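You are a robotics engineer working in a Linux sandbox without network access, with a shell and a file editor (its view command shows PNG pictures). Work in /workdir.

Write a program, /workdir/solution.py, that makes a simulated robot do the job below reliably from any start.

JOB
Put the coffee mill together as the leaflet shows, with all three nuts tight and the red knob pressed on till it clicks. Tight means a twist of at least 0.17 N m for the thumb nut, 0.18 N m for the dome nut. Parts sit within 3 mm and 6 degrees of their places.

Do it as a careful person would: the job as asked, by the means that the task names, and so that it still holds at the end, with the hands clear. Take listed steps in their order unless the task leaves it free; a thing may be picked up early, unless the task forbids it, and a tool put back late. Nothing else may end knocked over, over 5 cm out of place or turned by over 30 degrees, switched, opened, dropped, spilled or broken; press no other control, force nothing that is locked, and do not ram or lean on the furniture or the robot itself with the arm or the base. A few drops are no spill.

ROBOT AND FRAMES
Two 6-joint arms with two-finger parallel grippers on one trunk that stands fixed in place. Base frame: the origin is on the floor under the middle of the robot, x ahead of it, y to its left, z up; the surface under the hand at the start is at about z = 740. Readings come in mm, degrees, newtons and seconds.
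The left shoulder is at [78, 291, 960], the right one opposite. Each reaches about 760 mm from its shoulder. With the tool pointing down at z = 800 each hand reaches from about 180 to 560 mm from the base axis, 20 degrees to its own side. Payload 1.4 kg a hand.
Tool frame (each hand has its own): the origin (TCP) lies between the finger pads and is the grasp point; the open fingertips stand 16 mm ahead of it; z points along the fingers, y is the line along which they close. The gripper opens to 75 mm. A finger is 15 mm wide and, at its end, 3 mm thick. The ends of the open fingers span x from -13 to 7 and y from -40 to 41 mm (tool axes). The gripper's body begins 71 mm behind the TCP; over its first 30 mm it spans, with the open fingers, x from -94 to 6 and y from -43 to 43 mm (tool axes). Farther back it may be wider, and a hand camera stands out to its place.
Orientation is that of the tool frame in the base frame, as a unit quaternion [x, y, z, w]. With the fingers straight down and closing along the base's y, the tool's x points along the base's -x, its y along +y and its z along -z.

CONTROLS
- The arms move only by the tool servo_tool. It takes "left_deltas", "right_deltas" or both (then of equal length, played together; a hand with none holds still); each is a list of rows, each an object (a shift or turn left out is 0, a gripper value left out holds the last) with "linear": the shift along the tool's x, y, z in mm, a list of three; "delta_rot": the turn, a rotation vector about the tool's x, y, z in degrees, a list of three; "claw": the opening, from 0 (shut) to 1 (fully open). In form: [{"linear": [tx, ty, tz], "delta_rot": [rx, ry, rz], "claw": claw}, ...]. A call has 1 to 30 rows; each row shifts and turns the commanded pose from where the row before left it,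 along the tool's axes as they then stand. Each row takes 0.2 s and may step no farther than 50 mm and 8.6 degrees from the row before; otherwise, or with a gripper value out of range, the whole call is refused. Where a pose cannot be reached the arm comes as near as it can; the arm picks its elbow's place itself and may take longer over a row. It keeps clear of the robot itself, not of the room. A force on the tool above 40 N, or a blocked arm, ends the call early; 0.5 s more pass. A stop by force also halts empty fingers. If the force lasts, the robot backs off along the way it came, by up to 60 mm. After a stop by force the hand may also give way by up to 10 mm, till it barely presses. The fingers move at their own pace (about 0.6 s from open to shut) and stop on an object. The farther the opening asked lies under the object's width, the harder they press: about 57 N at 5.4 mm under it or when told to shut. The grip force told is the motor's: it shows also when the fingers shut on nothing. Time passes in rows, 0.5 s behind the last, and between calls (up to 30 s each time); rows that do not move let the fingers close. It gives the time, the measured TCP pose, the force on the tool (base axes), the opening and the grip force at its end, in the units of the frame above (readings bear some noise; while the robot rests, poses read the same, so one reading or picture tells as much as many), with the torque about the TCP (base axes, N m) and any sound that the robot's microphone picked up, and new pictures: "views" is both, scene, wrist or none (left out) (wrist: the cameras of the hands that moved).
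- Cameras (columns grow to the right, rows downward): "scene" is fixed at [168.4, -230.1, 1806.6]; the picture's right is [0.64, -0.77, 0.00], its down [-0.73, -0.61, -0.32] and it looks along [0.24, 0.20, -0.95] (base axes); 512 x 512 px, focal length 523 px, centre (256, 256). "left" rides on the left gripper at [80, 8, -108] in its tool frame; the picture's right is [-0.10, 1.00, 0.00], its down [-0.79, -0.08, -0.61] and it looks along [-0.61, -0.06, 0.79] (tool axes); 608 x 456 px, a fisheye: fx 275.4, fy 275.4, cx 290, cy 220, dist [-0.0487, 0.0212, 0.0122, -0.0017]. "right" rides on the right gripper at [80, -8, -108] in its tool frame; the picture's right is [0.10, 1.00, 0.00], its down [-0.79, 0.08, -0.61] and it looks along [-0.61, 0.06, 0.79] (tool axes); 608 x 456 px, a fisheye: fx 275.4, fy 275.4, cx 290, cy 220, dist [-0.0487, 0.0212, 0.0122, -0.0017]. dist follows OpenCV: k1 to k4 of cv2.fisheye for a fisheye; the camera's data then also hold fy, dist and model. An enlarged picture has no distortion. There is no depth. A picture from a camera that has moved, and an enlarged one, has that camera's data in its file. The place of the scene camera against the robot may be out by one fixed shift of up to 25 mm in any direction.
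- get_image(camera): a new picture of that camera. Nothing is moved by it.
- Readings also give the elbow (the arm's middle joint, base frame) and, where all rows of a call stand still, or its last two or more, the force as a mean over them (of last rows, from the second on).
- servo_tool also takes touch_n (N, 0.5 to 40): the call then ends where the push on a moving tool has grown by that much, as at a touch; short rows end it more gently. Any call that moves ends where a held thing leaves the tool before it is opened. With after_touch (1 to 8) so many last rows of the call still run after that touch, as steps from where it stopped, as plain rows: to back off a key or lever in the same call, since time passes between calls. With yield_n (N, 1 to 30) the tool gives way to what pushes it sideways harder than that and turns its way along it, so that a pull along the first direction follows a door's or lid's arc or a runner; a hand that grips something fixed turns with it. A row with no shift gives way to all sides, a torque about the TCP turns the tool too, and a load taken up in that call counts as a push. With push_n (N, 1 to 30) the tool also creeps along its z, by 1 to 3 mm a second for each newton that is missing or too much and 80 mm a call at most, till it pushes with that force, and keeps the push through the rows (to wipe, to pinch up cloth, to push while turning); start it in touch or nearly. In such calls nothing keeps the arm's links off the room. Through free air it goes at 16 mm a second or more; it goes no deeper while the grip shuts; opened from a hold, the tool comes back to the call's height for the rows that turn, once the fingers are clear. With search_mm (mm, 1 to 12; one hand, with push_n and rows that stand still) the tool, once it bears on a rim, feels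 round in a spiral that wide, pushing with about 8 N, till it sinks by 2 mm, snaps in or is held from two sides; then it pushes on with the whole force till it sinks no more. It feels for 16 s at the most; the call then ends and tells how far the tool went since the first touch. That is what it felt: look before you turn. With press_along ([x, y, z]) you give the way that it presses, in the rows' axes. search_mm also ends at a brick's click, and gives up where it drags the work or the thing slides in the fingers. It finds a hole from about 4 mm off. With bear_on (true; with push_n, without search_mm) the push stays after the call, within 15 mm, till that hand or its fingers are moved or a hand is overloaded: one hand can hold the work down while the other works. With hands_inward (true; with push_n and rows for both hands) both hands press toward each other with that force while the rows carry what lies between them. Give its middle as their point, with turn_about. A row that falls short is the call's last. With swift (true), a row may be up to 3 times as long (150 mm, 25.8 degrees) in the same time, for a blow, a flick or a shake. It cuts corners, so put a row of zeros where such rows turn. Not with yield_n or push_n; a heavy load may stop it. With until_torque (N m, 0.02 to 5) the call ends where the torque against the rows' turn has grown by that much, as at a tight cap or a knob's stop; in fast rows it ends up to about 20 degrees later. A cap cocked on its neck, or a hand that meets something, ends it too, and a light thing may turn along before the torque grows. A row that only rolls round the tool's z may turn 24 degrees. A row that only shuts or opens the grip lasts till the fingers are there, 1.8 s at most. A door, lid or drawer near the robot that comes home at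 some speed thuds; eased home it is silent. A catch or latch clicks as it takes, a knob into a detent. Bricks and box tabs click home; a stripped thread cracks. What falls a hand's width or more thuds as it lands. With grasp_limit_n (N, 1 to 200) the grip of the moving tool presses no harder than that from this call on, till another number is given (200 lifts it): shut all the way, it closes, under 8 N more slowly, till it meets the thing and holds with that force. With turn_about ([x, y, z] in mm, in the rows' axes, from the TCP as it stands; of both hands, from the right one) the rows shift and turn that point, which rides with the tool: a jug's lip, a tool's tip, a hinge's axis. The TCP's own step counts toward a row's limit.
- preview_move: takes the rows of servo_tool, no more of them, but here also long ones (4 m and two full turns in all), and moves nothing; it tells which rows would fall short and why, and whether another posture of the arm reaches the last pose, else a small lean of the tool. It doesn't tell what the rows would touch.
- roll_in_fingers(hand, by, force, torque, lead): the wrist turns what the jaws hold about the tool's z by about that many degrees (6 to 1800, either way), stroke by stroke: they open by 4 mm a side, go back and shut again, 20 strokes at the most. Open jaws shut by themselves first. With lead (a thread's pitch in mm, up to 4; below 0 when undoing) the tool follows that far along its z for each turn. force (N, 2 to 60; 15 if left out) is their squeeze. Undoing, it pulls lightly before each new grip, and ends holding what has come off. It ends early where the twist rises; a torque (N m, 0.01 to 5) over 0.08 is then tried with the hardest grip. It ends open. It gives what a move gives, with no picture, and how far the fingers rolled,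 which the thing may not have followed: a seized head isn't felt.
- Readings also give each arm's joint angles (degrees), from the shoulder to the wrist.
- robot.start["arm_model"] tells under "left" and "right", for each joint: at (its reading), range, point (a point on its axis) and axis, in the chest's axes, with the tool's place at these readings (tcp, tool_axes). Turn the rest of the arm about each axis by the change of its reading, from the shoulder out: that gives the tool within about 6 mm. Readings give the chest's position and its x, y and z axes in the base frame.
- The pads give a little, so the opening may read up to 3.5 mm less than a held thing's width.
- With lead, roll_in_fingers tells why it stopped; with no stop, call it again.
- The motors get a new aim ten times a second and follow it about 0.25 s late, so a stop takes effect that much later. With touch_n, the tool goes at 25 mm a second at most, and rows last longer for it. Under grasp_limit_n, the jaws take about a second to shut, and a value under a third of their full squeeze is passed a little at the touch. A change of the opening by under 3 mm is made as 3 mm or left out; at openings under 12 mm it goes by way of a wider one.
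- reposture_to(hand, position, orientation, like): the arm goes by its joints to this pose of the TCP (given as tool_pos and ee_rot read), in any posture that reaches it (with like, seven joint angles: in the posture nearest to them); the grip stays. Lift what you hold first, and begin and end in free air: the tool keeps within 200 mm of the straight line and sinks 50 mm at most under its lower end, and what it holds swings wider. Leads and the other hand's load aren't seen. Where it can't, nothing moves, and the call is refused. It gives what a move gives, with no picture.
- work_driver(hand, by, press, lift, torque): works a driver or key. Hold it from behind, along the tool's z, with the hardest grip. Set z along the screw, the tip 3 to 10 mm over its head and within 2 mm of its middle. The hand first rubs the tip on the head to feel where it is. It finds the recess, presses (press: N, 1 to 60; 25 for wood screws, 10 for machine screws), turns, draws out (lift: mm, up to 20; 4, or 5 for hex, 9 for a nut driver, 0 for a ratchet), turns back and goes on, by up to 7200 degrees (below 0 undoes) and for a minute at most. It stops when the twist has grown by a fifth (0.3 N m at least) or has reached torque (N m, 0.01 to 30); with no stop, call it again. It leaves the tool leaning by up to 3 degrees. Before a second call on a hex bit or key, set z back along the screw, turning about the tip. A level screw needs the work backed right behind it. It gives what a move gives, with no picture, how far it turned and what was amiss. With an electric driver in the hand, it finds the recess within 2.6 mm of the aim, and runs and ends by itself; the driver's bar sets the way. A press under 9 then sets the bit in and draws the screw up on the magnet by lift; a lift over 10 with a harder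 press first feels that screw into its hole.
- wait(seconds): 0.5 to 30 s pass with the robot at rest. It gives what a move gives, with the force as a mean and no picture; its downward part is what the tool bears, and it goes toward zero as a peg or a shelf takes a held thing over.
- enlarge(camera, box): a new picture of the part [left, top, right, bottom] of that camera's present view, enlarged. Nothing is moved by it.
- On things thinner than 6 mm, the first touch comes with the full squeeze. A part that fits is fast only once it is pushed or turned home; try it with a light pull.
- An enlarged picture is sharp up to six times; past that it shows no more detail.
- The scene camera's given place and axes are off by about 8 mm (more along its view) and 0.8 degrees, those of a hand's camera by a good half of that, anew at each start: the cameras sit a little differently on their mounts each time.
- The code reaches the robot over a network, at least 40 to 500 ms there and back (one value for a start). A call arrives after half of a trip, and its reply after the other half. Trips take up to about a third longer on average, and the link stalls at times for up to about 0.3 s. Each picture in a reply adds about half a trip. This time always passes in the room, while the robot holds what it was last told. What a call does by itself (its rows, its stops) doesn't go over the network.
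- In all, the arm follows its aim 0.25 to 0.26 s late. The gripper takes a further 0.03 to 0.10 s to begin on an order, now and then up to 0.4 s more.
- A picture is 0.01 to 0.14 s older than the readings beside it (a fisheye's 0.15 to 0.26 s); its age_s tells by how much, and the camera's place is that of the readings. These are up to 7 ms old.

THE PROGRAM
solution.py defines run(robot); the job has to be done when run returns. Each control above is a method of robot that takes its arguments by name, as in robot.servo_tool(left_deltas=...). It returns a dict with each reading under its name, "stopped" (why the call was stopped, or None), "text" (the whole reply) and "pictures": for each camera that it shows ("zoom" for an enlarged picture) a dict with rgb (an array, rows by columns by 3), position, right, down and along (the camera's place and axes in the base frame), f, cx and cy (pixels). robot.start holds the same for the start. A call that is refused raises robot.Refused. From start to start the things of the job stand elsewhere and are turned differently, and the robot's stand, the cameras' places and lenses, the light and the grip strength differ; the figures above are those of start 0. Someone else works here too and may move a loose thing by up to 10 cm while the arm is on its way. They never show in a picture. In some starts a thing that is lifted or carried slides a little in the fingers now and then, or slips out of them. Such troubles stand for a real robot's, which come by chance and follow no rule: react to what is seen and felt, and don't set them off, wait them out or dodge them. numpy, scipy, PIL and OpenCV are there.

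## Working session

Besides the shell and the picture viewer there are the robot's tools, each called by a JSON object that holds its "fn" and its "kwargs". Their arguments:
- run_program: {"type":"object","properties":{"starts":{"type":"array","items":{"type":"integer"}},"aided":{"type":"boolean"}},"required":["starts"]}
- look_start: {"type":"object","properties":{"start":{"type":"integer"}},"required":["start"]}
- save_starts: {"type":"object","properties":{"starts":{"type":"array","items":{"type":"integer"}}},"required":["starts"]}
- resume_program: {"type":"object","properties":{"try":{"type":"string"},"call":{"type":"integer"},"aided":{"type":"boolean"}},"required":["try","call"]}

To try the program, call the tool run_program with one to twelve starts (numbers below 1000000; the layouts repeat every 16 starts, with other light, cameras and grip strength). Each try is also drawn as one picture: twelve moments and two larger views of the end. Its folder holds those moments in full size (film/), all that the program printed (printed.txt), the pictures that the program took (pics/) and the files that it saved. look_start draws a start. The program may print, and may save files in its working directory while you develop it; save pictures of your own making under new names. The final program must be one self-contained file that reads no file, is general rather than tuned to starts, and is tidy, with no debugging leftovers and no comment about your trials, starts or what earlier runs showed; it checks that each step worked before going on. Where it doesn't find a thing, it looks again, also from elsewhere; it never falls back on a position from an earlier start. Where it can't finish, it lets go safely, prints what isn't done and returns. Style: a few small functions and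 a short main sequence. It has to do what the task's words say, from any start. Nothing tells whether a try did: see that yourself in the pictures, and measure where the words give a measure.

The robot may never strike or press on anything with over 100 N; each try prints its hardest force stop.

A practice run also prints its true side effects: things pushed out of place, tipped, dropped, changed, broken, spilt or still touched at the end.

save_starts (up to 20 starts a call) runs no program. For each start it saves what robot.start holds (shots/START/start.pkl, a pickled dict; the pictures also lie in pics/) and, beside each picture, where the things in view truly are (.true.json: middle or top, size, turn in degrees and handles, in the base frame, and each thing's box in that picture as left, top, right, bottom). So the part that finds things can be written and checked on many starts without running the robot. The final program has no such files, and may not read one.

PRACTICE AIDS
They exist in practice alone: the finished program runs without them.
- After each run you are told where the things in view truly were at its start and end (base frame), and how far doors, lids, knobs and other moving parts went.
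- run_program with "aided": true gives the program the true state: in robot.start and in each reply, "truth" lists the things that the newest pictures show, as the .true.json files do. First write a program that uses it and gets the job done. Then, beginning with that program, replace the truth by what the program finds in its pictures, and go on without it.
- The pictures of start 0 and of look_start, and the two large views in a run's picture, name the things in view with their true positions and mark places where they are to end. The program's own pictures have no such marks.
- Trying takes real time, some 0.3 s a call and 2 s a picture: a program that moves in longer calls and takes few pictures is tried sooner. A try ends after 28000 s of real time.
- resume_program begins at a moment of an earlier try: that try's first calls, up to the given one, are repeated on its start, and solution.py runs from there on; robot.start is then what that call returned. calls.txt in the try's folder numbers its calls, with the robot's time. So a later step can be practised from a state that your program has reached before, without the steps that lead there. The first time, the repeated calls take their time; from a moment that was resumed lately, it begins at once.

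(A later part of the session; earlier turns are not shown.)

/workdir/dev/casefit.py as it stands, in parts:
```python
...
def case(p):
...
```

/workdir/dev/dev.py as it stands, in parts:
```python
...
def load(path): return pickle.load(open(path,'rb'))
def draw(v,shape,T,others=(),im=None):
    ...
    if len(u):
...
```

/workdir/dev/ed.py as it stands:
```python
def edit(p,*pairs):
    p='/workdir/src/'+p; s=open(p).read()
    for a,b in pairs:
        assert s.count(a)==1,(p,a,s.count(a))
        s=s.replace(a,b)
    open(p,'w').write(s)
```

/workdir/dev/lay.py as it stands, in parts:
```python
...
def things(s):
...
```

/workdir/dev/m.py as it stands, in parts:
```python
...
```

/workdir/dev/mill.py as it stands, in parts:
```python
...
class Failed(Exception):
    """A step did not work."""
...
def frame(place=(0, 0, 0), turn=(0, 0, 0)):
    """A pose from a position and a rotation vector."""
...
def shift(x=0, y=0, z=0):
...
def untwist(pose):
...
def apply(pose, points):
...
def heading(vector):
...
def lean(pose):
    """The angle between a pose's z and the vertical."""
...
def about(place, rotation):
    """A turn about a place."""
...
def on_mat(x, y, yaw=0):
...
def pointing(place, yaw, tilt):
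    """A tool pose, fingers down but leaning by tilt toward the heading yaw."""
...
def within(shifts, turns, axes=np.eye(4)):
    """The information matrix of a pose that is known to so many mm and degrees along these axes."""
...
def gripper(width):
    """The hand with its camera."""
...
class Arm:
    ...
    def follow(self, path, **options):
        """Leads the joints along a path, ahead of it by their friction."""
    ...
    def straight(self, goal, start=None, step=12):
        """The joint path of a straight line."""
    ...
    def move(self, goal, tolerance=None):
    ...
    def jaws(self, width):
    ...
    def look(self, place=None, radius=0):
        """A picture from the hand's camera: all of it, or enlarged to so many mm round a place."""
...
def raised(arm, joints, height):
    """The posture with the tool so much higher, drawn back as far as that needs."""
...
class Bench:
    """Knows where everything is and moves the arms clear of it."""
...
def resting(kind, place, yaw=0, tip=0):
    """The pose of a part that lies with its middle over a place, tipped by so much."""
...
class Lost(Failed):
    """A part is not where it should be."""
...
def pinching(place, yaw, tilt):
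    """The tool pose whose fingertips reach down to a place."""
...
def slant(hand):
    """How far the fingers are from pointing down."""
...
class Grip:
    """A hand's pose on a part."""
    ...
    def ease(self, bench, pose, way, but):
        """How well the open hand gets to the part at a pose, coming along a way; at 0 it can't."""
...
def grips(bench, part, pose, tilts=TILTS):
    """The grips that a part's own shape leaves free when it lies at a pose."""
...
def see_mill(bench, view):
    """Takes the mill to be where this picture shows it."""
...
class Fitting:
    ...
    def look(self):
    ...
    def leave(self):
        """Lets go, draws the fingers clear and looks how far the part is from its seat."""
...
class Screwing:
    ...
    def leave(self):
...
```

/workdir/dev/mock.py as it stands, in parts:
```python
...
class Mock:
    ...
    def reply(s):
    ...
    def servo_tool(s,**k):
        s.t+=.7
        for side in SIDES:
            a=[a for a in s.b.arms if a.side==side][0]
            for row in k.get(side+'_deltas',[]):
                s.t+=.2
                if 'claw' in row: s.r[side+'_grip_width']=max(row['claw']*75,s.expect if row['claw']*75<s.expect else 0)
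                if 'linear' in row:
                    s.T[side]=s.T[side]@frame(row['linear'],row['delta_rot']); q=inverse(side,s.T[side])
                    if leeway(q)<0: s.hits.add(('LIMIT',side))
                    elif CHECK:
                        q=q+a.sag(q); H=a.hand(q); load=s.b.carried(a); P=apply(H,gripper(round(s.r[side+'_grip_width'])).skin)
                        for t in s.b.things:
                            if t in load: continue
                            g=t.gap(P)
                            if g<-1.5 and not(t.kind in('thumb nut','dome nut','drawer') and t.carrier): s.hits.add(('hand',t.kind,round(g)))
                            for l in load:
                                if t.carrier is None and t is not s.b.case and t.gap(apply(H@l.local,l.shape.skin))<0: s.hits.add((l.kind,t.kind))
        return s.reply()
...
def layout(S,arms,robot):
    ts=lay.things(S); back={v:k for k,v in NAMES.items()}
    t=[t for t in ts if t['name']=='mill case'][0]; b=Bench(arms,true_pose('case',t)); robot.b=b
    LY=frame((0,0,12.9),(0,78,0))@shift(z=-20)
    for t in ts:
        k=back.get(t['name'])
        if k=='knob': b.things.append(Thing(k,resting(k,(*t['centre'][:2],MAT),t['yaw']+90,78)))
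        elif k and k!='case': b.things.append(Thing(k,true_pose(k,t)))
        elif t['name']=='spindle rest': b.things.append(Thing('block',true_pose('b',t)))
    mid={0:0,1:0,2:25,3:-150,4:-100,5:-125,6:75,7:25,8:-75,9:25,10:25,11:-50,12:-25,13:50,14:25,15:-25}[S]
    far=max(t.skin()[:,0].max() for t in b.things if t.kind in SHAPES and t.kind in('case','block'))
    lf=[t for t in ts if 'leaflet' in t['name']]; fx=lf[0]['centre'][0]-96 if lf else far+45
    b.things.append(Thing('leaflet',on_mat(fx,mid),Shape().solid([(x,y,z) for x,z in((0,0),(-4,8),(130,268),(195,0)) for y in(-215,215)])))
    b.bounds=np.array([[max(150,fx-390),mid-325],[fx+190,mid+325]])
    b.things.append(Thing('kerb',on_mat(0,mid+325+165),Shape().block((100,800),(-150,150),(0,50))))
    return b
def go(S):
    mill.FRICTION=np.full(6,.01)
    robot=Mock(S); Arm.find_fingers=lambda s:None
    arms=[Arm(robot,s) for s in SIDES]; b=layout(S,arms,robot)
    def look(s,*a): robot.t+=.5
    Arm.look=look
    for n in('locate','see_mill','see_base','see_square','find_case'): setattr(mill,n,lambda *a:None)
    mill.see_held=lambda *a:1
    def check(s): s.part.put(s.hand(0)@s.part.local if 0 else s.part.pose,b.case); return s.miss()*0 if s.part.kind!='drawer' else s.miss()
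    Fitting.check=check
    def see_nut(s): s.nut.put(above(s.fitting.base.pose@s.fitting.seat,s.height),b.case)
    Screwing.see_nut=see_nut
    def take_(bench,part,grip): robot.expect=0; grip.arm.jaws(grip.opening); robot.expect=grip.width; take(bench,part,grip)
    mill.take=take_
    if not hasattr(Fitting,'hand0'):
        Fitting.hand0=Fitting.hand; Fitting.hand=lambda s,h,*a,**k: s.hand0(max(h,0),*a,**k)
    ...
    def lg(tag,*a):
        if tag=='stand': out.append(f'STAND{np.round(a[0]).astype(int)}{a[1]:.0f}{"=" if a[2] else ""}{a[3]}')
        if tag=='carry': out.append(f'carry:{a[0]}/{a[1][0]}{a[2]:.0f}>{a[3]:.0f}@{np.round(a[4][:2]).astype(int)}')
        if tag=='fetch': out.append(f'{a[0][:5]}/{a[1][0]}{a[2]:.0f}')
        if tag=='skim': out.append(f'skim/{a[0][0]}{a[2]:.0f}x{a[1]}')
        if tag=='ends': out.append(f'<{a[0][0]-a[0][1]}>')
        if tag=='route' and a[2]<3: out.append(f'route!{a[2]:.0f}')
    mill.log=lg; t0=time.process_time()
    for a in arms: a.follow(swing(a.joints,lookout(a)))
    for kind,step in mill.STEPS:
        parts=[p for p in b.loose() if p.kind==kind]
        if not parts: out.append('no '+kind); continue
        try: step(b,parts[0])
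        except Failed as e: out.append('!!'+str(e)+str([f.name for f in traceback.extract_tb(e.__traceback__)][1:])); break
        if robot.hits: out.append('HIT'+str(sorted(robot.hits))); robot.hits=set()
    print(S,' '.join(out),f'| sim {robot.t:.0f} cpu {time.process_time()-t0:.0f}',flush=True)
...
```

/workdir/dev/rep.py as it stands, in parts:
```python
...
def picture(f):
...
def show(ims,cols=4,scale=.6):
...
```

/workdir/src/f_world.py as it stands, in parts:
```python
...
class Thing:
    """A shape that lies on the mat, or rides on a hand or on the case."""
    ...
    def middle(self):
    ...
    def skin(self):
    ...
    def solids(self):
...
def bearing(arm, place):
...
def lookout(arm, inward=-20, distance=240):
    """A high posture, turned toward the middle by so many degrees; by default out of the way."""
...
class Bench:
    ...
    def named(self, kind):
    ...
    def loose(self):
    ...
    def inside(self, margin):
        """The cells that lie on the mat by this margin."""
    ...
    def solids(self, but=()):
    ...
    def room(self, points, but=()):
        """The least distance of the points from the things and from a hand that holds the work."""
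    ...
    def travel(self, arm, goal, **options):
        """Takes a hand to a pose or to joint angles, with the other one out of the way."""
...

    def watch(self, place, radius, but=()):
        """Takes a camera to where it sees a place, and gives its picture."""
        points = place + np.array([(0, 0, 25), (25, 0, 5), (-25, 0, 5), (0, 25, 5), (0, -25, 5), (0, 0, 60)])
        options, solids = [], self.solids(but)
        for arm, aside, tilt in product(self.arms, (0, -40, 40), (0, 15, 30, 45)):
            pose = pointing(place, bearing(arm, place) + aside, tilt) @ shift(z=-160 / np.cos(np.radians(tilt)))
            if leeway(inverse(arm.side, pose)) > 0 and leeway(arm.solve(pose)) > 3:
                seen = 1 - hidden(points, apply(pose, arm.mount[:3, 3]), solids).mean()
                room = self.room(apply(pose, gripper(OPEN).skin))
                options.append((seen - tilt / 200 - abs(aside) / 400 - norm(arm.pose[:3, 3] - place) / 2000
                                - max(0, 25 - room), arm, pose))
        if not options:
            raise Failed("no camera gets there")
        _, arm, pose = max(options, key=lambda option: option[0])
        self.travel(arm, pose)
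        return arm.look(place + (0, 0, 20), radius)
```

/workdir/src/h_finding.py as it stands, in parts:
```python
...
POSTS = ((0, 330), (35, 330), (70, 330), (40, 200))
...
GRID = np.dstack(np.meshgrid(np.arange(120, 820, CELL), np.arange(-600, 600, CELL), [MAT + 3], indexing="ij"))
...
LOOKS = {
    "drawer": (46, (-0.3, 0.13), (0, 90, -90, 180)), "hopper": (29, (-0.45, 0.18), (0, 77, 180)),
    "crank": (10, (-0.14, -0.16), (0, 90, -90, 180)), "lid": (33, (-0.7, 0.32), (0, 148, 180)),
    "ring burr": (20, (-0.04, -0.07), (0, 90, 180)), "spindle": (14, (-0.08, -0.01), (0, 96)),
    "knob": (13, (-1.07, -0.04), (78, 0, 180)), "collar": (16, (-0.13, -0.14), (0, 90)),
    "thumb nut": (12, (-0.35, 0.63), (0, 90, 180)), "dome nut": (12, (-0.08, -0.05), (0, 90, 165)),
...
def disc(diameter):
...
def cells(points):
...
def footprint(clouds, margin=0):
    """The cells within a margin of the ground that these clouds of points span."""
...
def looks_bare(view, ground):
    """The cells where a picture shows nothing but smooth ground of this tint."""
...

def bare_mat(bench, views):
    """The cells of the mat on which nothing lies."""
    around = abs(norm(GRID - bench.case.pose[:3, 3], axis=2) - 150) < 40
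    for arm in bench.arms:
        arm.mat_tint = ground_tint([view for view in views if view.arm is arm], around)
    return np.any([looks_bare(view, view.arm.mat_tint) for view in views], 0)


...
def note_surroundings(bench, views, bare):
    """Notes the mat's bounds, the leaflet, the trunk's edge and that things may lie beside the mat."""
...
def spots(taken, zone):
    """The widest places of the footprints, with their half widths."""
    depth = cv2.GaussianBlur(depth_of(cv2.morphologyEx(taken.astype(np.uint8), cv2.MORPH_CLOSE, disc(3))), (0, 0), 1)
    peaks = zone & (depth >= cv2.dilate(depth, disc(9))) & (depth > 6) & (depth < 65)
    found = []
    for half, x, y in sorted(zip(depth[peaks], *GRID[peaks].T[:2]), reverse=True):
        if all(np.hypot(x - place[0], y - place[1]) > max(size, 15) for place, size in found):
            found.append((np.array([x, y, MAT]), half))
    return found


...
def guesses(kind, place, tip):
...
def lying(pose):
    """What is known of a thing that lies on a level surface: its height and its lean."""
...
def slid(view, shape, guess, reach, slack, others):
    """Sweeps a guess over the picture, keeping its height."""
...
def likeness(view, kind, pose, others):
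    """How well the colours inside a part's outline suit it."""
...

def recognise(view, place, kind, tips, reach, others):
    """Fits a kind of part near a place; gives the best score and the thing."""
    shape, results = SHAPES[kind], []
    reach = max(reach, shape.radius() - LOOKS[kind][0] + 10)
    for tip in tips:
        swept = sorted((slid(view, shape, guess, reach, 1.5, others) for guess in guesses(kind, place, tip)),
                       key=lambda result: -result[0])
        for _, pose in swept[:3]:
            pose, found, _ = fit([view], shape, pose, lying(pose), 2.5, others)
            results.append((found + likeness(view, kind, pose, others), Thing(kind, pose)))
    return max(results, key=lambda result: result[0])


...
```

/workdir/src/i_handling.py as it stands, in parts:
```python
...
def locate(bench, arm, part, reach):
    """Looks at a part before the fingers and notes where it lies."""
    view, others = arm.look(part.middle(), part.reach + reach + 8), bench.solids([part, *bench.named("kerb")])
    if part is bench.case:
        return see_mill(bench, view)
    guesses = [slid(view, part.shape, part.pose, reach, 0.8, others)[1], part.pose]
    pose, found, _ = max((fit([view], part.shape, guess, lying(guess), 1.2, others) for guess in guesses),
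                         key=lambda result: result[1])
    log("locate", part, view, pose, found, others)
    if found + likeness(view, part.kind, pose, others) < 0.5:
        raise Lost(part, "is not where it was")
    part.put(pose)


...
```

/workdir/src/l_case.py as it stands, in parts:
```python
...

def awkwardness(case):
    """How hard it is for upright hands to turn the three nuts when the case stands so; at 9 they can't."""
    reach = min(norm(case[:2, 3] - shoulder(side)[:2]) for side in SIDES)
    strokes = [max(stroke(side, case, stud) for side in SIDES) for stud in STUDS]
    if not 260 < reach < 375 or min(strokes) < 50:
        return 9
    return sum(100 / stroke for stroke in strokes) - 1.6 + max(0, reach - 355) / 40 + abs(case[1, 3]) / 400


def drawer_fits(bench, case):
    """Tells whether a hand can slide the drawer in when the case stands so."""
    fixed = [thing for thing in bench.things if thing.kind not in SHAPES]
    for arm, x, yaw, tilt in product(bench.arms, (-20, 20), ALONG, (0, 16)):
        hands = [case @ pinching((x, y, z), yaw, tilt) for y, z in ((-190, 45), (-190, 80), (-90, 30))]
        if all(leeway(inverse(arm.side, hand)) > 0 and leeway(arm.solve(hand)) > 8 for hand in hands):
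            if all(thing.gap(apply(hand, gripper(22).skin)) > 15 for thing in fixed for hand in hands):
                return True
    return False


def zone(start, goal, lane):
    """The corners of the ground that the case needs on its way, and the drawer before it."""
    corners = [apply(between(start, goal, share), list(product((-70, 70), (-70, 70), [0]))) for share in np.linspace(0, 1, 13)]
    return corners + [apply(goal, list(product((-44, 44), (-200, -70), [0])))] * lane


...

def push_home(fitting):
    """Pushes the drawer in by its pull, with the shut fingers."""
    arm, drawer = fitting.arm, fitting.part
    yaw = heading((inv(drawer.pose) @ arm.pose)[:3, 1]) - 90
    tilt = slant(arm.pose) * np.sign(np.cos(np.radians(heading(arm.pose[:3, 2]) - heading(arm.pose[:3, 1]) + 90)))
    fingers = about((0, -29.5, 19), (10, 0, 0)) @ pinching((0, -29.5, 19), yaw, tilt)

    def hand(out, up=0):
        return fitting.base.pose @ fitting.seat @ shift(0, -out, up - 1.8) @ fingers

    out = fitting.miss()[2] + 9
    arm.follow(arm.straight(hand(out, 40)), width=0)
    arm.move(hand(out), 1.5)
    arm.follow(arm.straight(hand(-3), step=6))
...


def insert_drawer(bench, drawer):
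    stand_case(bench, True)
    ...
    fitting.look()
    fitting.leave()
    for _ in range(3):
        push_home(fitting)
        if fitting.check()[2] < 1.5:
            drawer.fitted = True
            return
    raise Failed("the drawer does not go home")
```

View /workdir/dev/m.png

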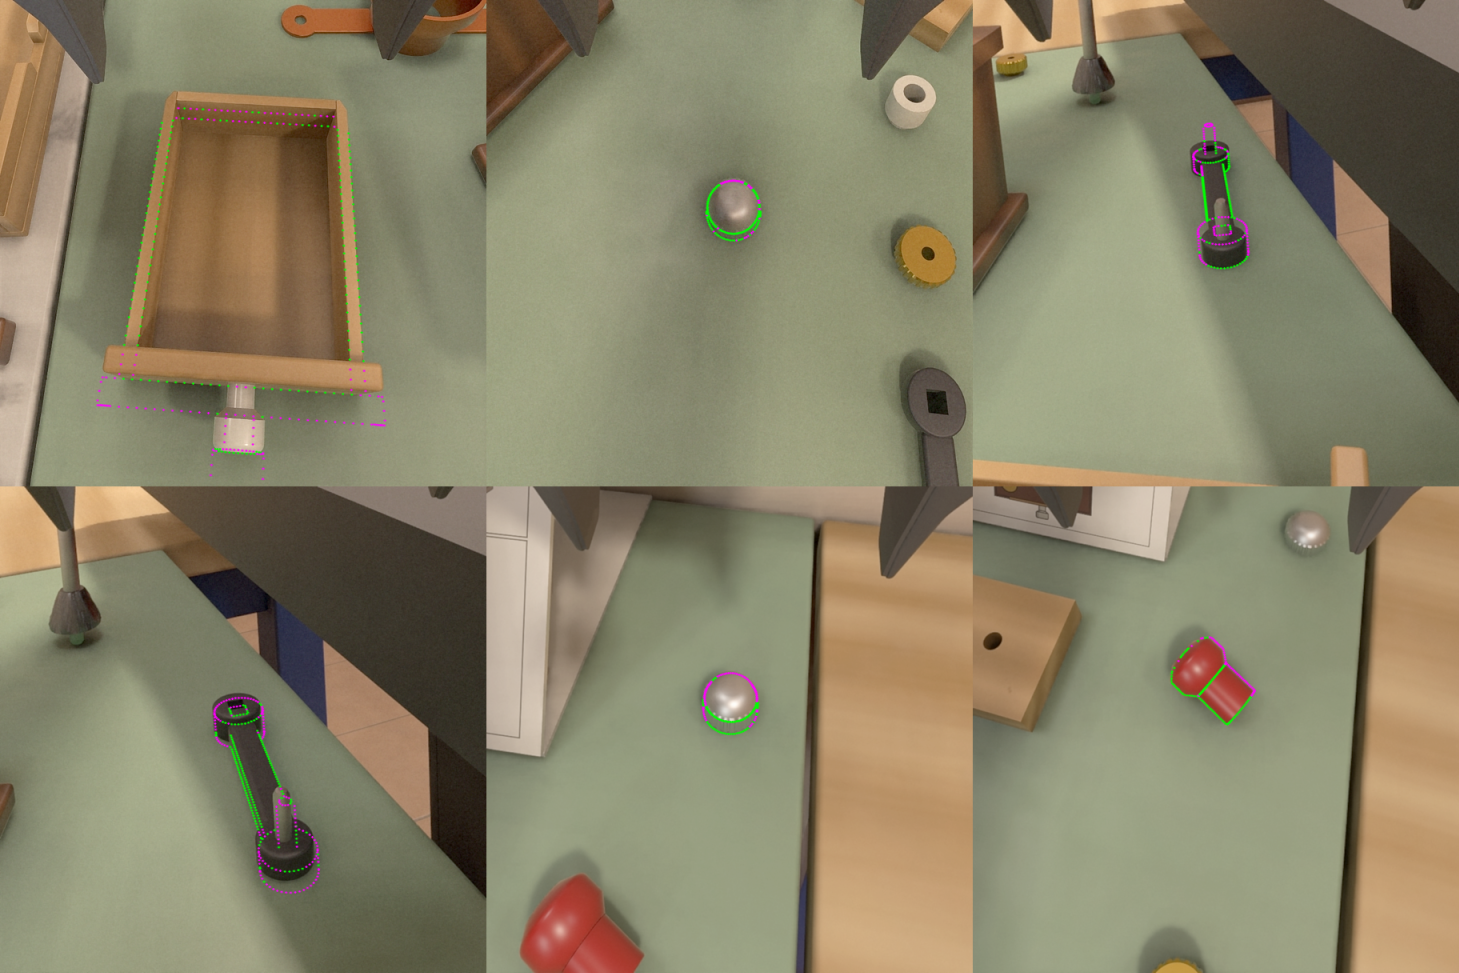

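```bash
cd /workdir/dev; python - <<'E'
from ed import edit
s=open('/workdir/src/h_finding.py').read()
a=s.index("def recognise(")
s=s[:a]+'''def fit_lying(view, shape, guess, reach, others):
    """Fits a lying part near a guess; gives its pose and the share of its edges that were found."""
    return max((fit([view], shape, pose, lying(pose), 1.2, others)[:2]
                for pose in (slid(view, shape, guess, reach, 0.8, others)[1], guess)), key=lambda result: result[1])


def recognise(view, place, kind, tips, reach, others):
    """Fits a kind of part near a place; gives the best score and the thing."""
    shape, results = SHAPES[kind], []
    reach = max(reach, shape.radius() - LOOKS[kind][0] + 10)
    for tip in tips:
        swept = sorted((slid(view, shape, guess, reach, 1.5, others) for guess in guesses(kind, place, tip)),
                       key=lambda result: -result[0])
        for _, pose in swept[:4]:
            pose, found = fit_lying(view, shape, fit([view], shape, pose, lying(pose), 2.5, others)[0], 14, others)
            results.append((found + likeness(view, kind, pose, others), Thing(kind, pose)))
    return max(results, key=lambda result: result[0])


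def missing(bench):
    return {kind for kind in LOOKS if len(bench.named(kind)) < max(1, KIT.count(kind))}


def inspect(bench, place, reach, tipped):
    """Looks closely at a place, twice if in doubt, and notes the missing thing that lies there."""
    kerbs, kinds, scores = bench.named("kerb"), missing(bench), []
    for aside, radius, reach in ((0, 70 + reach, reach), (40, 75, 10)):
        view, others = bench.watch(place, radius, aside=aside), bench.solids(kerbs)
        sightings = [recognise(view, place, kind, LOOKS[kind][2][:3 * tipped + 1], reach, others) for kind in kinds]
        sightings = [(score, thing) for score, thing in sightings
                     if bench.room((thing.skin() + thing.middle()) / 2, kerbs) > 0 and score > 0.45]
        if not sightings:
            return
        score, thing = max(sightings, key=lambda sighting: sighting[0])
        log("inspected", thing, view, thing.pose, score, others, place)
        if score > (1.2 - scores[0] if scores else 0.75):
            log("found", thing.kind, score, thing.middle(), lean(thing.pose))
            return bench.things.append(thing)
        kinds, scores = [thing.kind for _, thing in sightings], [score]
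        place = np.r_[thing.middle()[:2], place[2]]


def hiding_places(bench, unknown, near):
    """Where a part may be that shows no footprint of its own, the nearest places first."""
    share = cv2.blur((unknown & bench.inside((0, -150))).astype(np.float32), (21, 21))[20::20, ::20]
    places = [place - (0, 0, 3) for place in GRID[20::20, ::20][share > 0.1] if bench.room(place[None], bench.named("kerb")) > 6]
    places += [*apply(bench.case.pose, [(45, -45, TOP), (-45, 45, TOP)])]
    return sorted(places, key=lambda place: norm(place[:2] - near[:2]) + 2 * abs(place[1] - place[1].clip(*bench.bounds[:, 1])))


def survey(bench, near=None):
    """Looks over the whole mat, and finds the parts that are not known or not where they were."""
    views = []
    for arm, post in product(bench.arms, POSTS):
        bench.travel(arm, lookout(arm, *post))
        views.append(arm.look())
    votes = bare_votes(bench, views)
    bare = votes > 0
    if bench.bounds is None:
        note_surroundings(bench, views, bare)
    for part in bench.loose():
        if bare[cells(part.skin())].mean() > 0.7:
            bench.things.remove(part)

    def unknown(clear, margin):
        return ~clear & ~footprint([thing.skin() for thing in bench.things if thing.kind in SHAPES], margin)

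    def search(places, reach, tipped):
        for place in places:
            if missing(bench) - ({"block"} if tipped else set()) and bench.room(place[None] + (0, 0, 2), bench.named("kerb")) > 6:
                inspect(bench, place, reach, tipped)

    for clear, margin in ((bare, 4), (votes > 0.35 * cv2.dilate(votes, disc(15)), 25)):
        places = spots(unknown(clear, margin), bench.inside(5))
        search(sorted(places, key=lambda place: place[1] > bench.case.pose[1, 3]), 25, near is not None)
    search(hiding_places(bench, unknown(bare, 4), bench.case.middle() if near is None else near)[:30], 40, True)
'''
open('/workdir/src/h_finding.py','w').write(s)
edit('h_finding.py',('''def bare_mat(bench, views):
    """The cells of the mat on which nothing lies."""''','''def bare_votes(bench, views):
    """In how many of the pictures each cell shows the bare mat."""'''),
("return np.any([looks_bare(view, view.arm.mat_tint) for view in views], 0)","return np.sum([looks_bare(view, view.arm.mat_tint) for view in views], 0, np.uint8)"),
('''"""The widest places of the footprints, with their half widths."""''','''"""The widest places of the footprints."""'''),
('''            found.append((np.array([x, y, MAT]), half))
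    return found''','''            found.append((np.array([x, y, MAT]), half))
    return [place for place, _ in found]'''))
edit('i_handling.py',('''    guesses = [slid(view, part.shape, part.pose, reach, 0.8, others)[1], part.pose]
    pose, found, _ = max((fit([view], part.shape, guess, lying(guess), 1.2, others) for guess in guesses),
                         key=lambda result: result[1])
''','''    pose, found = fit_lying(view, part.shape, part.pose, reach, others)
'''))
edit('f_world.py',('''    def watch(self, place, radius, but=()):
        """Takes a camera to where it sees a place, and gives its picture."""''','''    def watch(self, place, radius, but=(), aside=0):
        """Takes a camera to where it sees a place, if it can from so far aside, and gives its picture."""'''),
('''        for arm, aside, tilt in product(self.arms, (0, -40, 40), (0, 15, 30, 45)):
            pose = pointing(place, bearing(arm, place) + aside, tilt) @ shift(z=-160 / np.cos(np.radians(tilt)))
''','''        for arm, by, (tilt, away) in product(self.arms, (0, -40, 40), ((0, 160), (15, 165), (30, 185), (45, 225), (55, 330))):
            pose = pointing(place, bearing(arm, place) + by, tilt) @ shift(z=-away)
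'''),("abs(aside) / 400","abs(abs(by) - aside) / 400"))
E
cat > t2.py <<'E'
from rep import *
ims=[]
for S,ks in((1,[(77,'drawer',(350,317)),(70,'dome nut',(355,-75))]),(14,[(80,'crank',(210,45)),(68,'crank',(195,-22)),(71,'dome nut',(600,-270)),(57,'knob',(500,-235))])):
  n,b=load(f'/workdir/runs/029_start{S}/survey.pkl')
  V=views(f'029_start{S}',b.arms,90,50); b.things=[t for t in b.things if t.kind not in KIT]
  for k,kind,p in ks:
    t0=time.time()
    o=b.solids(b.named('kerb')); sc,t=recognise(V[k],np.array([*p,MAT]),kind,LOOKS[kind][2][:1],25,o); print(S,kind,sc,t.middle(),heading(t.pose[:3,0]),likeness(V[k],kind,t.pose,o),time.time()-t0); ims.append(draw(V[k],t.shape,t.pose,o))
n,b=load(f'/workdir/runs/029_start1/survey.pkl'); n=load(f'/workdir/runs/029_start1/cal.pkl')[0]
V=list(views(f'029_start1',b.arms,n+17,n+1).values()); votes=bare_votes(b,V)
print(spots(~(votes > 0.35 * cv2.dilate(votes, disc(15)))&~footprint([t.skin() for t in b.things if t.kind in SHAPES],25),b.inside(5)))
E
python t2.py
```

```text
1 drawer 0.6281333811008664 [346.71 314.01 763.14] 84.90655724332542 -0.0 0.8852121829986572
1 dome nut 0.7031865839485625 [355.57 -78.03 748.33] 0.029446740890391412 -0.0 0.07738089561462402
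14 crank 0.9249633065807547 [201.5   14.62 752.18] 80.32456132025037 -0.0 0.5972368717193604
14 crank 0.9305000877134706 [202.93  15.69 751.95] 80.34229201287037 -0.0 0.6433141231536865
14 dome nut 0.658752700486367 [ 600.13 -271.46  749.16] -0.021978154309065804 -0.0 0.0838921070098877
14 knob 0.7280182568171806 [ 500.3  -235.03  752.92] 151.10402158550335 -0.0 0.36362433433532715
[array([ 397.5, -152.5,  740. ]), array([ 457.5, -110. ,  740. ])]
```

```bash
cd /workdir/dev; cat > t2.py <<'E'
from rep import *
ims=[]
n,b=load(f'/workdir/runs/029_start1/survey.pkl')
V=views(f'029_start1',b.arms,90,50); b.things=[t for t in b.things if t.kind not in KIT]
o=b.solids(b.named('kerb')); v=V[77]; sh=SHAPES['drawer']
for dx in(-6,-3,0,3,6):
    g=resting('drawer',(327+dx,316,MAT),-95); p,f,_=fit([v],sh,g,lying(g),2.5,o); print(dx,f,apply(p,sh.middle()),slid(v,sh,g,20,1.5,o)[0],slid(v,sh,g,20,.8,o)[0],apply(slid(v,sh,g,20,.8,o)[1],sh.middle()))
    ims.append(draw(v,sh,p,o))
sw=sorted((slid(v, sh, guess, 45, 1.5, o) for guess in guesses('drawer', np.array([350,317,MAT]), 0)),key=lambda r:-r[0])
for s,p in sw[:8]: print(s,apply(p,sh.middle()),heading(p[:3,0]))
show(ims,3,.8)
E
python t2.py
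```

```text
-6 0.47752946657431977 [319.17 316.46 763.  ] 0.7293971917622486 0.7012626230479916 [327.39 315.78 762.5 ]
-3 0.9196549401107471 [325.44 315.92 763.05] 0.7788137532623645 0.8157606865420486 [325.93 315.93 762.5 ]
0 0.9196230059914101 [325.44 315.92 763.05] 0.7822541788222169 0.7931801475257604 [325.06 316.07 762.5 ]
3 0.49892815650088884 [328.4  315.65 762.99] 0.7565895255564606 0.6932017871146909 [323.52 316.22 762.5 ]
6 0.5111645275288811 [334.34 315.11 762.98] 0.7068127978711062 0.5802958108642013 [323.19 315.64 762.5 ]
0.6259779392476318 [342.73 314.33 762.5 ] 84.0
0.5465950666704396 [341.32 314.38 762.5 ] 90.0
0.5092926539977064 [316.52 317.97 762.5 ] -96.0
0.4783123770769005 [339.93 314.43 762.5 ] 78.0
0.4431900820617458 [329.07 313.44 762.5 ] -90.00000000000001
0.407008332021906 [329.33 321.77 762.5 ] -102.00000000000003
0.3912354909980476 [334.4  313.23 762.5 ] 96.00000000000001
0.3376046828646555 [334.53 317.45 762.5 ] 72.0
```

View /workdir/dev/m.png

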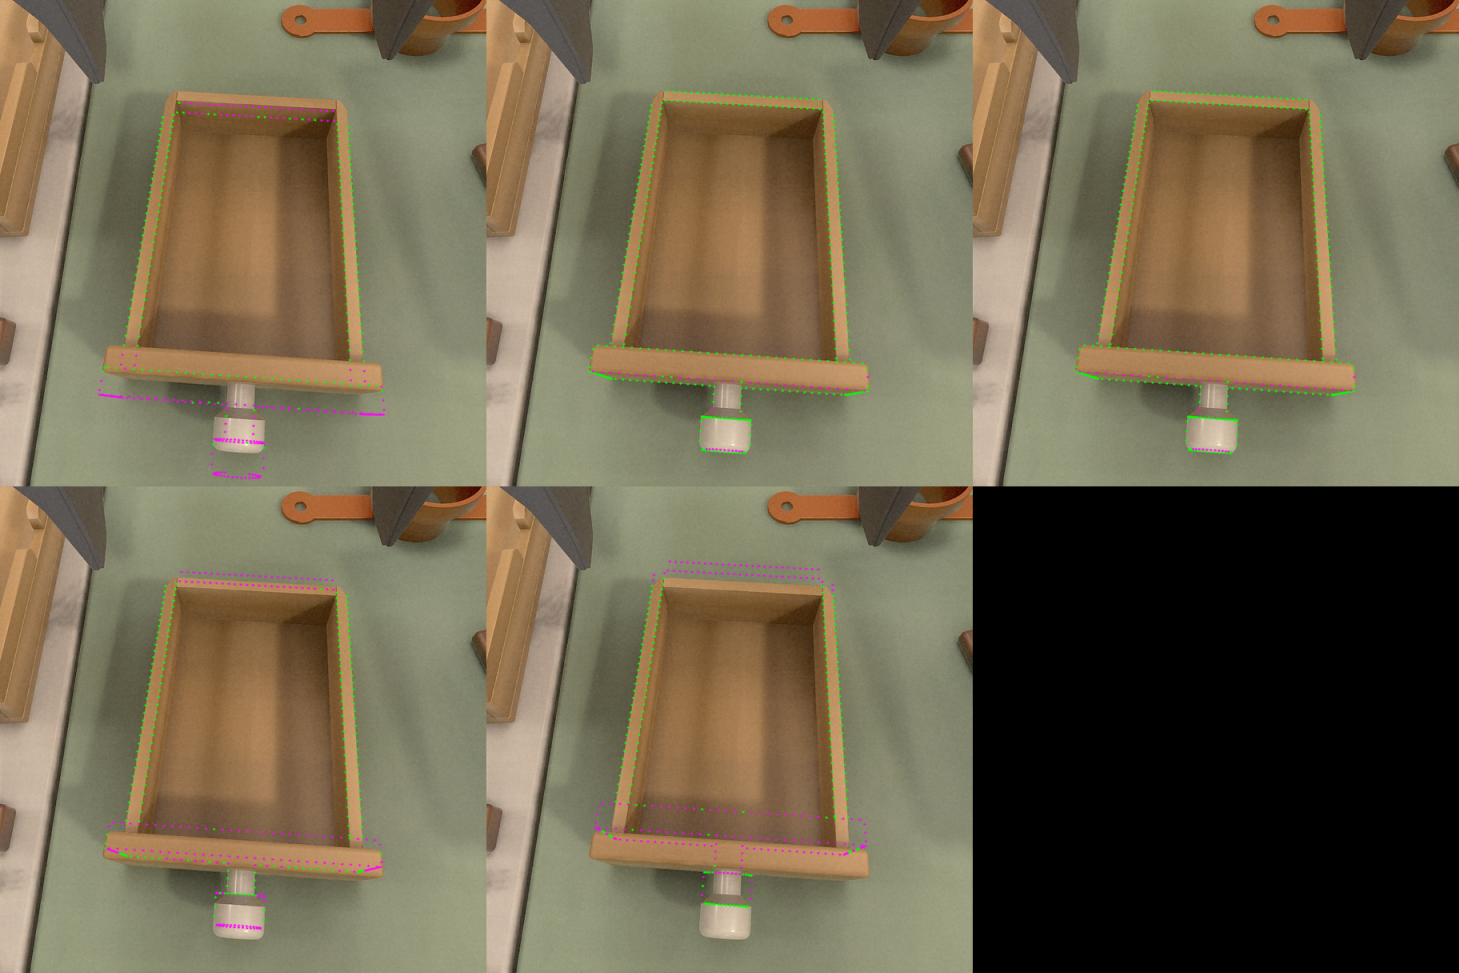

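```bash
cd /workdir/dev; python - <<'E'
from ed import edit
edit('h_finding.py',('''    return max((fit([view], shape, pose, lying(pose), 1.2, others)[:2]
                for pose in (slid(view, shape, guess, reach, 0.8, others)[1], guess)), key=lambda result: result[1])
''','''    swept = guess
    for _ in range(3):
        swept = slid(view, shape, swept, reach, 0.8, others)[1]
    return max((fit([view], shape, pose, lying(pose), 1.2, others)[:2] for pose in (swept, guess)), key=lambda result: result[1])
'''),('''            pose, found = fit_lying(view, shape, fit([view], shape, pose, lying(pose), 2.5, others)[0], 14, others)
''','''            pose, found = fit_lying(view, shape, fit([view], shape, pose, lying(pose), 2.5, others)[0], 14, others)
'''))
E
cat > t2.py <<'E'
from rep import *
ims=[]
for S,ks in((1,[(77,'drawer',(350,317)),(77,'drawer',(300,317)),(77,'drawer',(330,300)),(70,'dome nut',(355,-75))]),(14,[(80,'crank',(210,45)),(68,'crank',(195,-22)),(71,'dome nut',(600,-270)),(57,'knob',(500,-235))])):
  n,b=load(f'/workdir/runs/029_start{S}/survey.pkl')
  V=views(f'029_start{S}',b.arms,90,50); b.things=[t for t in b.things if t.kind not in KIT]
  for k,kind,p in ks:
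    t0=time.time()
    o=b.solids(b.named('kerb')); sc,t=recognise(V[k],np.array([*p,MAT]),kind,LOOKS[kind][2][:1],25,o); print(S,kind,sc,t.middle(),heading(t.pose[:3,0]),likeness(V[k],kind,t.pose,o),time.time()-t0); ims.append(draw(V[k],t.shape,t.pose,o))
E
python t2.py
```

```text
1 drawer 0.9198487994704505 [325.44 315.92 763.07] -95.11202532075097 -0.0 0.8329257965087891
1 drawer 0.9195654825325059 [325.44 315.92 763.07] -95.11271275671082 -0.0 0.7339653968811035
1 drawer 0.9188197797382365 [325.44 315.93 763.09] -95.11010893959916 -0.0 0.856666088104248
1 dome nut 0.7031865839485505 [355.57 -78.03 748.33] 0.029446738558197905 -0.0 0.08351755142211914
14 crank 0.924963306580515 [201.5   14.62 752.18] 80.32456132023938 -0.0 0.6706821918487549
14 crank 0.9304246901912139 [202.92  15.69 751.95] 80.34235397091982 -0.0 0.6901726722717285
14 dome nut 0.658752700486367 [ 600.13 -271.46  749.16] -0.021978154309065804 -0.0 0.09292411804199219
14 knob 0.7280182568172279 [ 500.3  -235.03  752.92] 151.10402158552776 -0.0 0.41347336769104004
```

```bash
cd /workdir/dev; python - <<'E'
import lay
for s in range(16):
    ts=lay.things(s); print(s,[(t['name'][:12],t['centre'][:2]) for t in ts if t['name'] in('spindle rest','coffee mill leaflet','linen tray','dark bar')], 12-sum(t['name'] in('grounds drawer','burr spindle','ring burr','copper hopper','bearing bush','hopper lid','notched collar','mill crank','thumb nut','dome nut','crank knob') for t in ts))
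E
```

```text
0 [('dark bar', [302.0, 485.0]), ('dark bar', [252.0, 485.0])] 0
1 [('spindle rest', [535.0, -78.0]), ('dark bar', [302.0, 535.0]), ('dark bar', [252.0, 535.0])] 0
2 [('spindle rest', [485.0, -128.0]), ('coffee mill ', [651.0, 76.0]), ('dark bar', [252.0, 485.0])] 0
3 [('spindle rest', [535.0, -278.0]), ('dark bar', [252.0, 335.0]), ('dark bar', [302.0, 335.0])] 0
4 [('spindle rest', [535.0, -228.0]), ('dark bar', [252.0, 385.0]), ('dark bar', [302.0, 385.0]), ('coffee mill ', [697.0, -78.0])] 1
5 [('spindle rest', [485.0, -278.0]), ('coffee mill ', [647.0, -128.0]), ('dark bar', [252.0, 335.0])] 0
6 [('spindle rest', [535.0, -78.0])] 0
7 [('spindle rest', [435.0, -128.0]), ('coffee mill ', [597.0, 22.0]), ('linen tray', [385.0, 480.0])] 0
8 [('dark bar', [252.0, 385.0]), ('dark bar', [202.0, 385.0]), ('spindle rest', [485.0, -228.0])] 0
9 [('dark bar', [302.0, 485.0]), ('dark bar', [252.0, 485.0])] 0
10 [('spindle rest', [535.0, -128.0]), ('dark bar', [302.0, 485.0]), ('dark bar', [252.0, 485.0])] 0
11 [('spindle rest', [435.0, -178.0]), ('coffee mill ', [602.0, -51.0])] 0
12 [('spindle rest', [535.0, -178.0]), ('dark bar', [252.0, 435.0]), ('dark bar', [302.0, 435.0])] 0
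13 [('spindle rest', [535.0, -78.0])] 0
14 [('coffee mill ', [649.0, 19.0]), ('spindle rest', [485.0, -128.0])] 0
15 [('dark bar', [302.0, 435.0]), ('dark bar', [352.0, 435.0]), ('spindle rest', [585.0, -178.0])] 0
```

```bash
cd /workdir/dev; python - <<'E'
s=open('mock.py').read()
a=s.index("    mid={0:0"); b=s.index("    b.things.append(Thing('leaflet'")
s=s[:a]+'''    if not b.named('block'): b.things.append(Thing('block',on_mat(535,-128)))
    bx,by=b.named('block')[0].pose[:2,3]; mid=by+150; fx=bx+65
'''+s[b:]
s=s.replace("on_mat(fx,mid)","on_mat(fx,mid+54*(S==2))").replace("max(150,fx-390)","max(158,fx-400)").replace("fx+190","fx+195")
s=s.replace("if g<-1.5 and not(t.kind in('thumb nut','dome nut','drawer') and t.carrier)","if g<-1.5 and not(t.kind in('thumb nut','dome nut','drawer') and t.carrier) and not(t is s.b.case and s.r[side+'_grip_width']>40 and abs(apply(inv(t.pose),H[:3,3])[2]-110)<15)")
open('mock.py','w').write(s)
from ed import edit
s=open('/workdir/src/l_case.py').read()
a=s.index("def drawer_fits"); b=s.index("def zone(")
s=s[:a]+'''def pushes(bench):
    """The ways of setting the shut fingers against the drawer's pull."""
    for yaw, tilt, lean_out in product(range(0, 360, 30), (0, 16, 32, 48), (5, 20)):
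        hand = about((0, 0, 19), (lean_out, 0, 0)) @ pinching((0, 0, 19), yaw, tilt)
        skin = apply(hand, gripper(0).skin)
        for arm in bench.arms:
            yield Grip(arm, shift(y=-26.7 - skin[skin[:, 2] < 33, 1].max()) @ hand, -SPARE)


def drawer_fits(bench, case):
    """Tells whether the hands can slide the drawer in when the case stands so."""
    trial, drawer = Bench(bench.arms, case), Thing("drawer", case @ DRAWER_HOME)
    trial.things += [thing for thing in bench.things if thing.kind not in SHAPES]
    out = case[:3, :3] @ (0, -1, 0)
    return (min(thing.gap(drawer.skin() + 125 * out) for thing in trial.things[1:]) > 12
            and any(grip.ease(trial, frame(out * DRAWER_LEFT_OUT) @ drawer.pose, 80 * out + (0, 0, 30), ()) > 0.6
                    for grip in grips(trial, drawer, drawer.pose, (0, 16, 32)) if grip.pose[1, 3] < 10)
            and any(push.ease(trial, drawer.pose, 65 * out + (0, 0, 20), ()) > 0.5 for push in pushes(trial)))


'''+s[b:]
a=s.index("def push_home"); b=s.index("def insert_drawer")
s=s[:a]+'''def push_home(bench, drawer):
    """Pushes the drawer in by its pull, with the shut fingers."""
    home = bench.case.pose @ DRAWER_HOME
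    out = 9 - (inv(home) @ drawer.pose)[1, 3]
    push = max(pushes(bench), key=lambda push: push.ease(bench, home, -out * home[:3, 1], [drawer])
               * (1.2 if norm(push.arm.pose[:3, 3] - home[:3, 3]) < 200 else 1))
    arm = push.arm

    def hand(out, up=0):
        return bench.case.pose @ DRAWER_HOME @ shift(0, -out, up) @ push.pose

    log("push", arm.side, slant(push.pose), heading(push.pose[:3, 1]) - 90)
    bench.travel(arm, hand(out, 25))
    see_mill(bench, arm.look(bench.case.middle(), 140))
    arm.jaws(0)
    arm.move(hand(out), 1.5)
    arm.follow(arm.straight(hand(-4), step=6))
    log("pushed", untwist(inv(hand(0)) @ arm.pose), arm.reply[arm.side + "_contact_force"])
    arm.move(hand(12))
    drawer.put(bench.case.pose @ DRAWER_HOME, bench.case)
    bench.travel(arm, raised(arm, arm.joints, 100))
    arm.jaws(OPEN)


def drawer_out(bench, drawer):
    """Measures how far the drawer stands out."""
    view = bench.watch(apply(bench.case.pose, (0, -85, 30)), 90, [drawer])
    see_mill(bench, view)
    home, others = bench.case.pose @ DRAWER_HOME, bench.solids([drawer])
    pose, found, _ = max((fit([view], drawer.shape, home @ shift(y=-out), within((1, 3, 1), 1), 1.5, others)
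                          for out in range(0, 60, 3)), key=lambda result: result[1])
    log("drawer", drawer, view, pose, found, others, untwist(inv(home) @ pose))
    if found < 0.5:
        raise Lost(drawer, "is not in the case")
    drawer.put(pose, bench.case)
    return -(inv(home) @ pose)[1, 3]


'''+s[b:]
s=s.replace('''    fitting.leave()
    for _ in range(3):
        push_home(fitting)
        if fitting.check()[2] < 1.5:
            drawer.fitted = True
            return
    raise Failed("the drawer does not go home")''','''    fitting.leave()
    shut_drawer(bench, drawer)''').replace('''def insert_drawer''','''def shut_drawer(bench, drawer):
    for _ in range(3):
        push_home(bench, drawer)
        if drawer_out(bench, drawer) < 1.5:
            drawer.fitted = True
            return
    raise Failed("the drawer does not go home")


def insert_drawer''').replace('''def awkwardness''','''DRAWER_HOME = shift(0, -62, 12)


def awkwardness''')
open('/workdir/src/l_case.py','w').write(s)
s=open('mock.py').read()
s=s.replace("mill.see_held=lambda *a:1","mill.see_held=lambda *a:1; mill.drawer_out=lambda *a:0")
s=s.replace("        if tag=='ends'","        if tag=='push': out.append(f'push/{a[0][0]}{a[1]:.0f}^{a[2]:.0f}')\n        if tag=='skimmed': out.append(str(np.round(a[0]).astype(int)))\n        if tag=='ends'")
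s=s.replace("    for kind,step in mill.STEPS:","    for kind,step in mill.STEPS[:int(os.environ.get('N',99))]:")
open('mock.py','w').write(s)
E
(N=2 python mock.py 'range(0,16,2)' c > /tmp/m0.txt 2>&1 & N=2 python mock.py 'range(1,16,2)' c > /tmp/m1.txt 2>&1; wait); cat /tmp/m0.txt /tmp/m1.txt
```

```text
0 STAND[481  15]-86=['crank', 'thumb nut'] carry:crank/l0>0@[ 326 -125] carry:thumb nut/l0>0@[370 287] drawe/l0 push/l5^0 STAND[301 -25]-74[] skim/l8x1 [-8 -3 12 -1  1  0] spind/r16 route!2 | sim 203 cpu 24
2 STAND[454  24]-83=['crank'] carry:crank/r0>0@[ 298 -180] drawe/l0 push/l5^0 STAND[294  44]-95[] skim/l8x1 [-7 -7 12 -1  1  0] spind/l0 route!2 | sim 151 cpu 15
4 STAND[401 -63]-85[] skim/r0x1 [ 5 -7 12 -1 -1  0] drawe/l0 push/l17^0 STAND[294  32]-97[] skim/r1x1 [ 9 -2 12  0 -1  0] spind/r0 route!1 | sim 159 cpu 14
6 STAND[330  90]-152['drawer'] carry:drawer/l0>0@[335 317] skim/l0x1 [-2 -1 14  0  0  0] drawe/l0 route!2 push/l5^-180 STAND[332  92]-152=[] spind/r8 route!1 | sim 146 cpu 17
8 STAND[410 -67]-178=['hopper'] carry:hopper/l0>0@[392 200] drawe/l0 push/l5^-180 STAND[290 -47]-178['thumb nut'] carry:thumb nut/r0>0@[272 100] skim/r0x1 [ 2  7 12  1  0  0] spind/r0 route!2 | sim 178 cpu 18
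10 STAND[484  22]-74['collar'] carry:collar/r0>0@[ 318 -220] skim/l16x1 [-12  -9   9  -2   2   1] skim/l10x1 [-9 -9 11 -2  1  0] skim/l9x1 [-8 -9 11 -1  1  0] skim/l9x1 [ -7 -10  11  -1   1   0] drawe/l0 push/l5^0 STAND[393 187]-134['hopper'] carry:hopper/l0>0@[282 -25] skim/l10x1 [ 1 -4 13 -1  0  0] spind/l0 route!2 | sim 267 cpu 33
12 STAND[294  36]89['ring burr'] carry:ring burr/r0>0@[ 312 -205] skim/r8x1 [-8  6 12  1  1  0] drawe/l8 route!-6 push/l5^-180 STAND[288  29]89=[] spind/r0 route!1 | sim 179 cpu 16
14 STAND[315 -50]161[] skim/l0x1 [ 3 -7 13 -1  0  0] drawe/l0 push/l5^-180 STAND[315 -43]161=[] spind/r0 route!2 | sim 121 cpu 11
1 STAND[319  75]-21[] skim/l0x1 [-1 -2 14  0  0  0] drawe/l0 push/l4^-90 STAND[318  73]-21=[] spind/l16 route!2 | sim 131 cpu 10
3 STAND[369 -90]94['dome nut'] carry:dome nut/l0>0@[290 150] skim/r0x1 [ 0  0 14  0  0  0] drawe/r0 route!-6 push/r11^-90 STAND[369 -90]94=[] spind/r0 route!1 | sim 172 cpu 21
5 STAND[ 369 -147]-114['ring burr', 'collar'] carry:collar/r8>8@[ 320 -388] carry:ring burr/l0>0@[342 145] skim/r0x1 [ 4 -4 13 -1  0  0] carry:drawer/r0>0@[293  50] drawe/l24 push/l17^0 STAND[ 365 -149]-114=[] spind/r0 route!2 | sim 232 cpu 33
7 STAND[302  36]-155['drawer'] !!no grip serves for the drawer['insert_drawer', 'stand_case', 'carry'] | sim 8 cpu 10
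9 STAND[469   9]-80['collar'] carry:collar/r16>16@[ 428 -175] skim/l8x1 [-8 -8 12 -2  1  0] drawe/l0 push/l5^0 STAND[300  35]-92['spindle'] carry:spindle/l0>0@[348 182] skim/l9x1 [-8 -8 11 -1  1  0] spind/l0 route!2 | sim 222 cpu 31
11 STAND[272   5]70['thumb nut'] carry:thumb nut/r16>16@[ 395 -263] skim/r0x1 [-1 -3 14  0  0  0] carry:drawer/l0>0@[229 223] drawe/l8 route!-6 push/l11^-90 STAND[274   3]70=[] spind/l8 route!2 | sim 200 cpu 24
13 STAND[399 161]31[] skim/l0x1 [-5  3 13  1  1  0] drawe/l8 route!-5 push/l11^-90 STAND[394 161]31=[] spind/l24 route!2 | sim 126 cpu 11
15 STAND[493   9]-23['dome nut'] carry:dome nut/r0>0@[ 367 -270] skim/l32x1 [-15   5   7   0   3   0] skim/l3x1 [-14   4   9   1   2   0] skim/l2x1 [-14   4   9   1   2   0] skim/l2x1 [-14   4   9   1   2   0] drawe/l24 push/r5^0 HIT[('case', 'drawer')] STAND[322  58]1['thumb nut'] carry:thumb nut/r0>0@[ 308 -108] skim/l9x1 [-8  7 11  1  2  0] spind/r0 route!1 | sim 312 cpu 40
```

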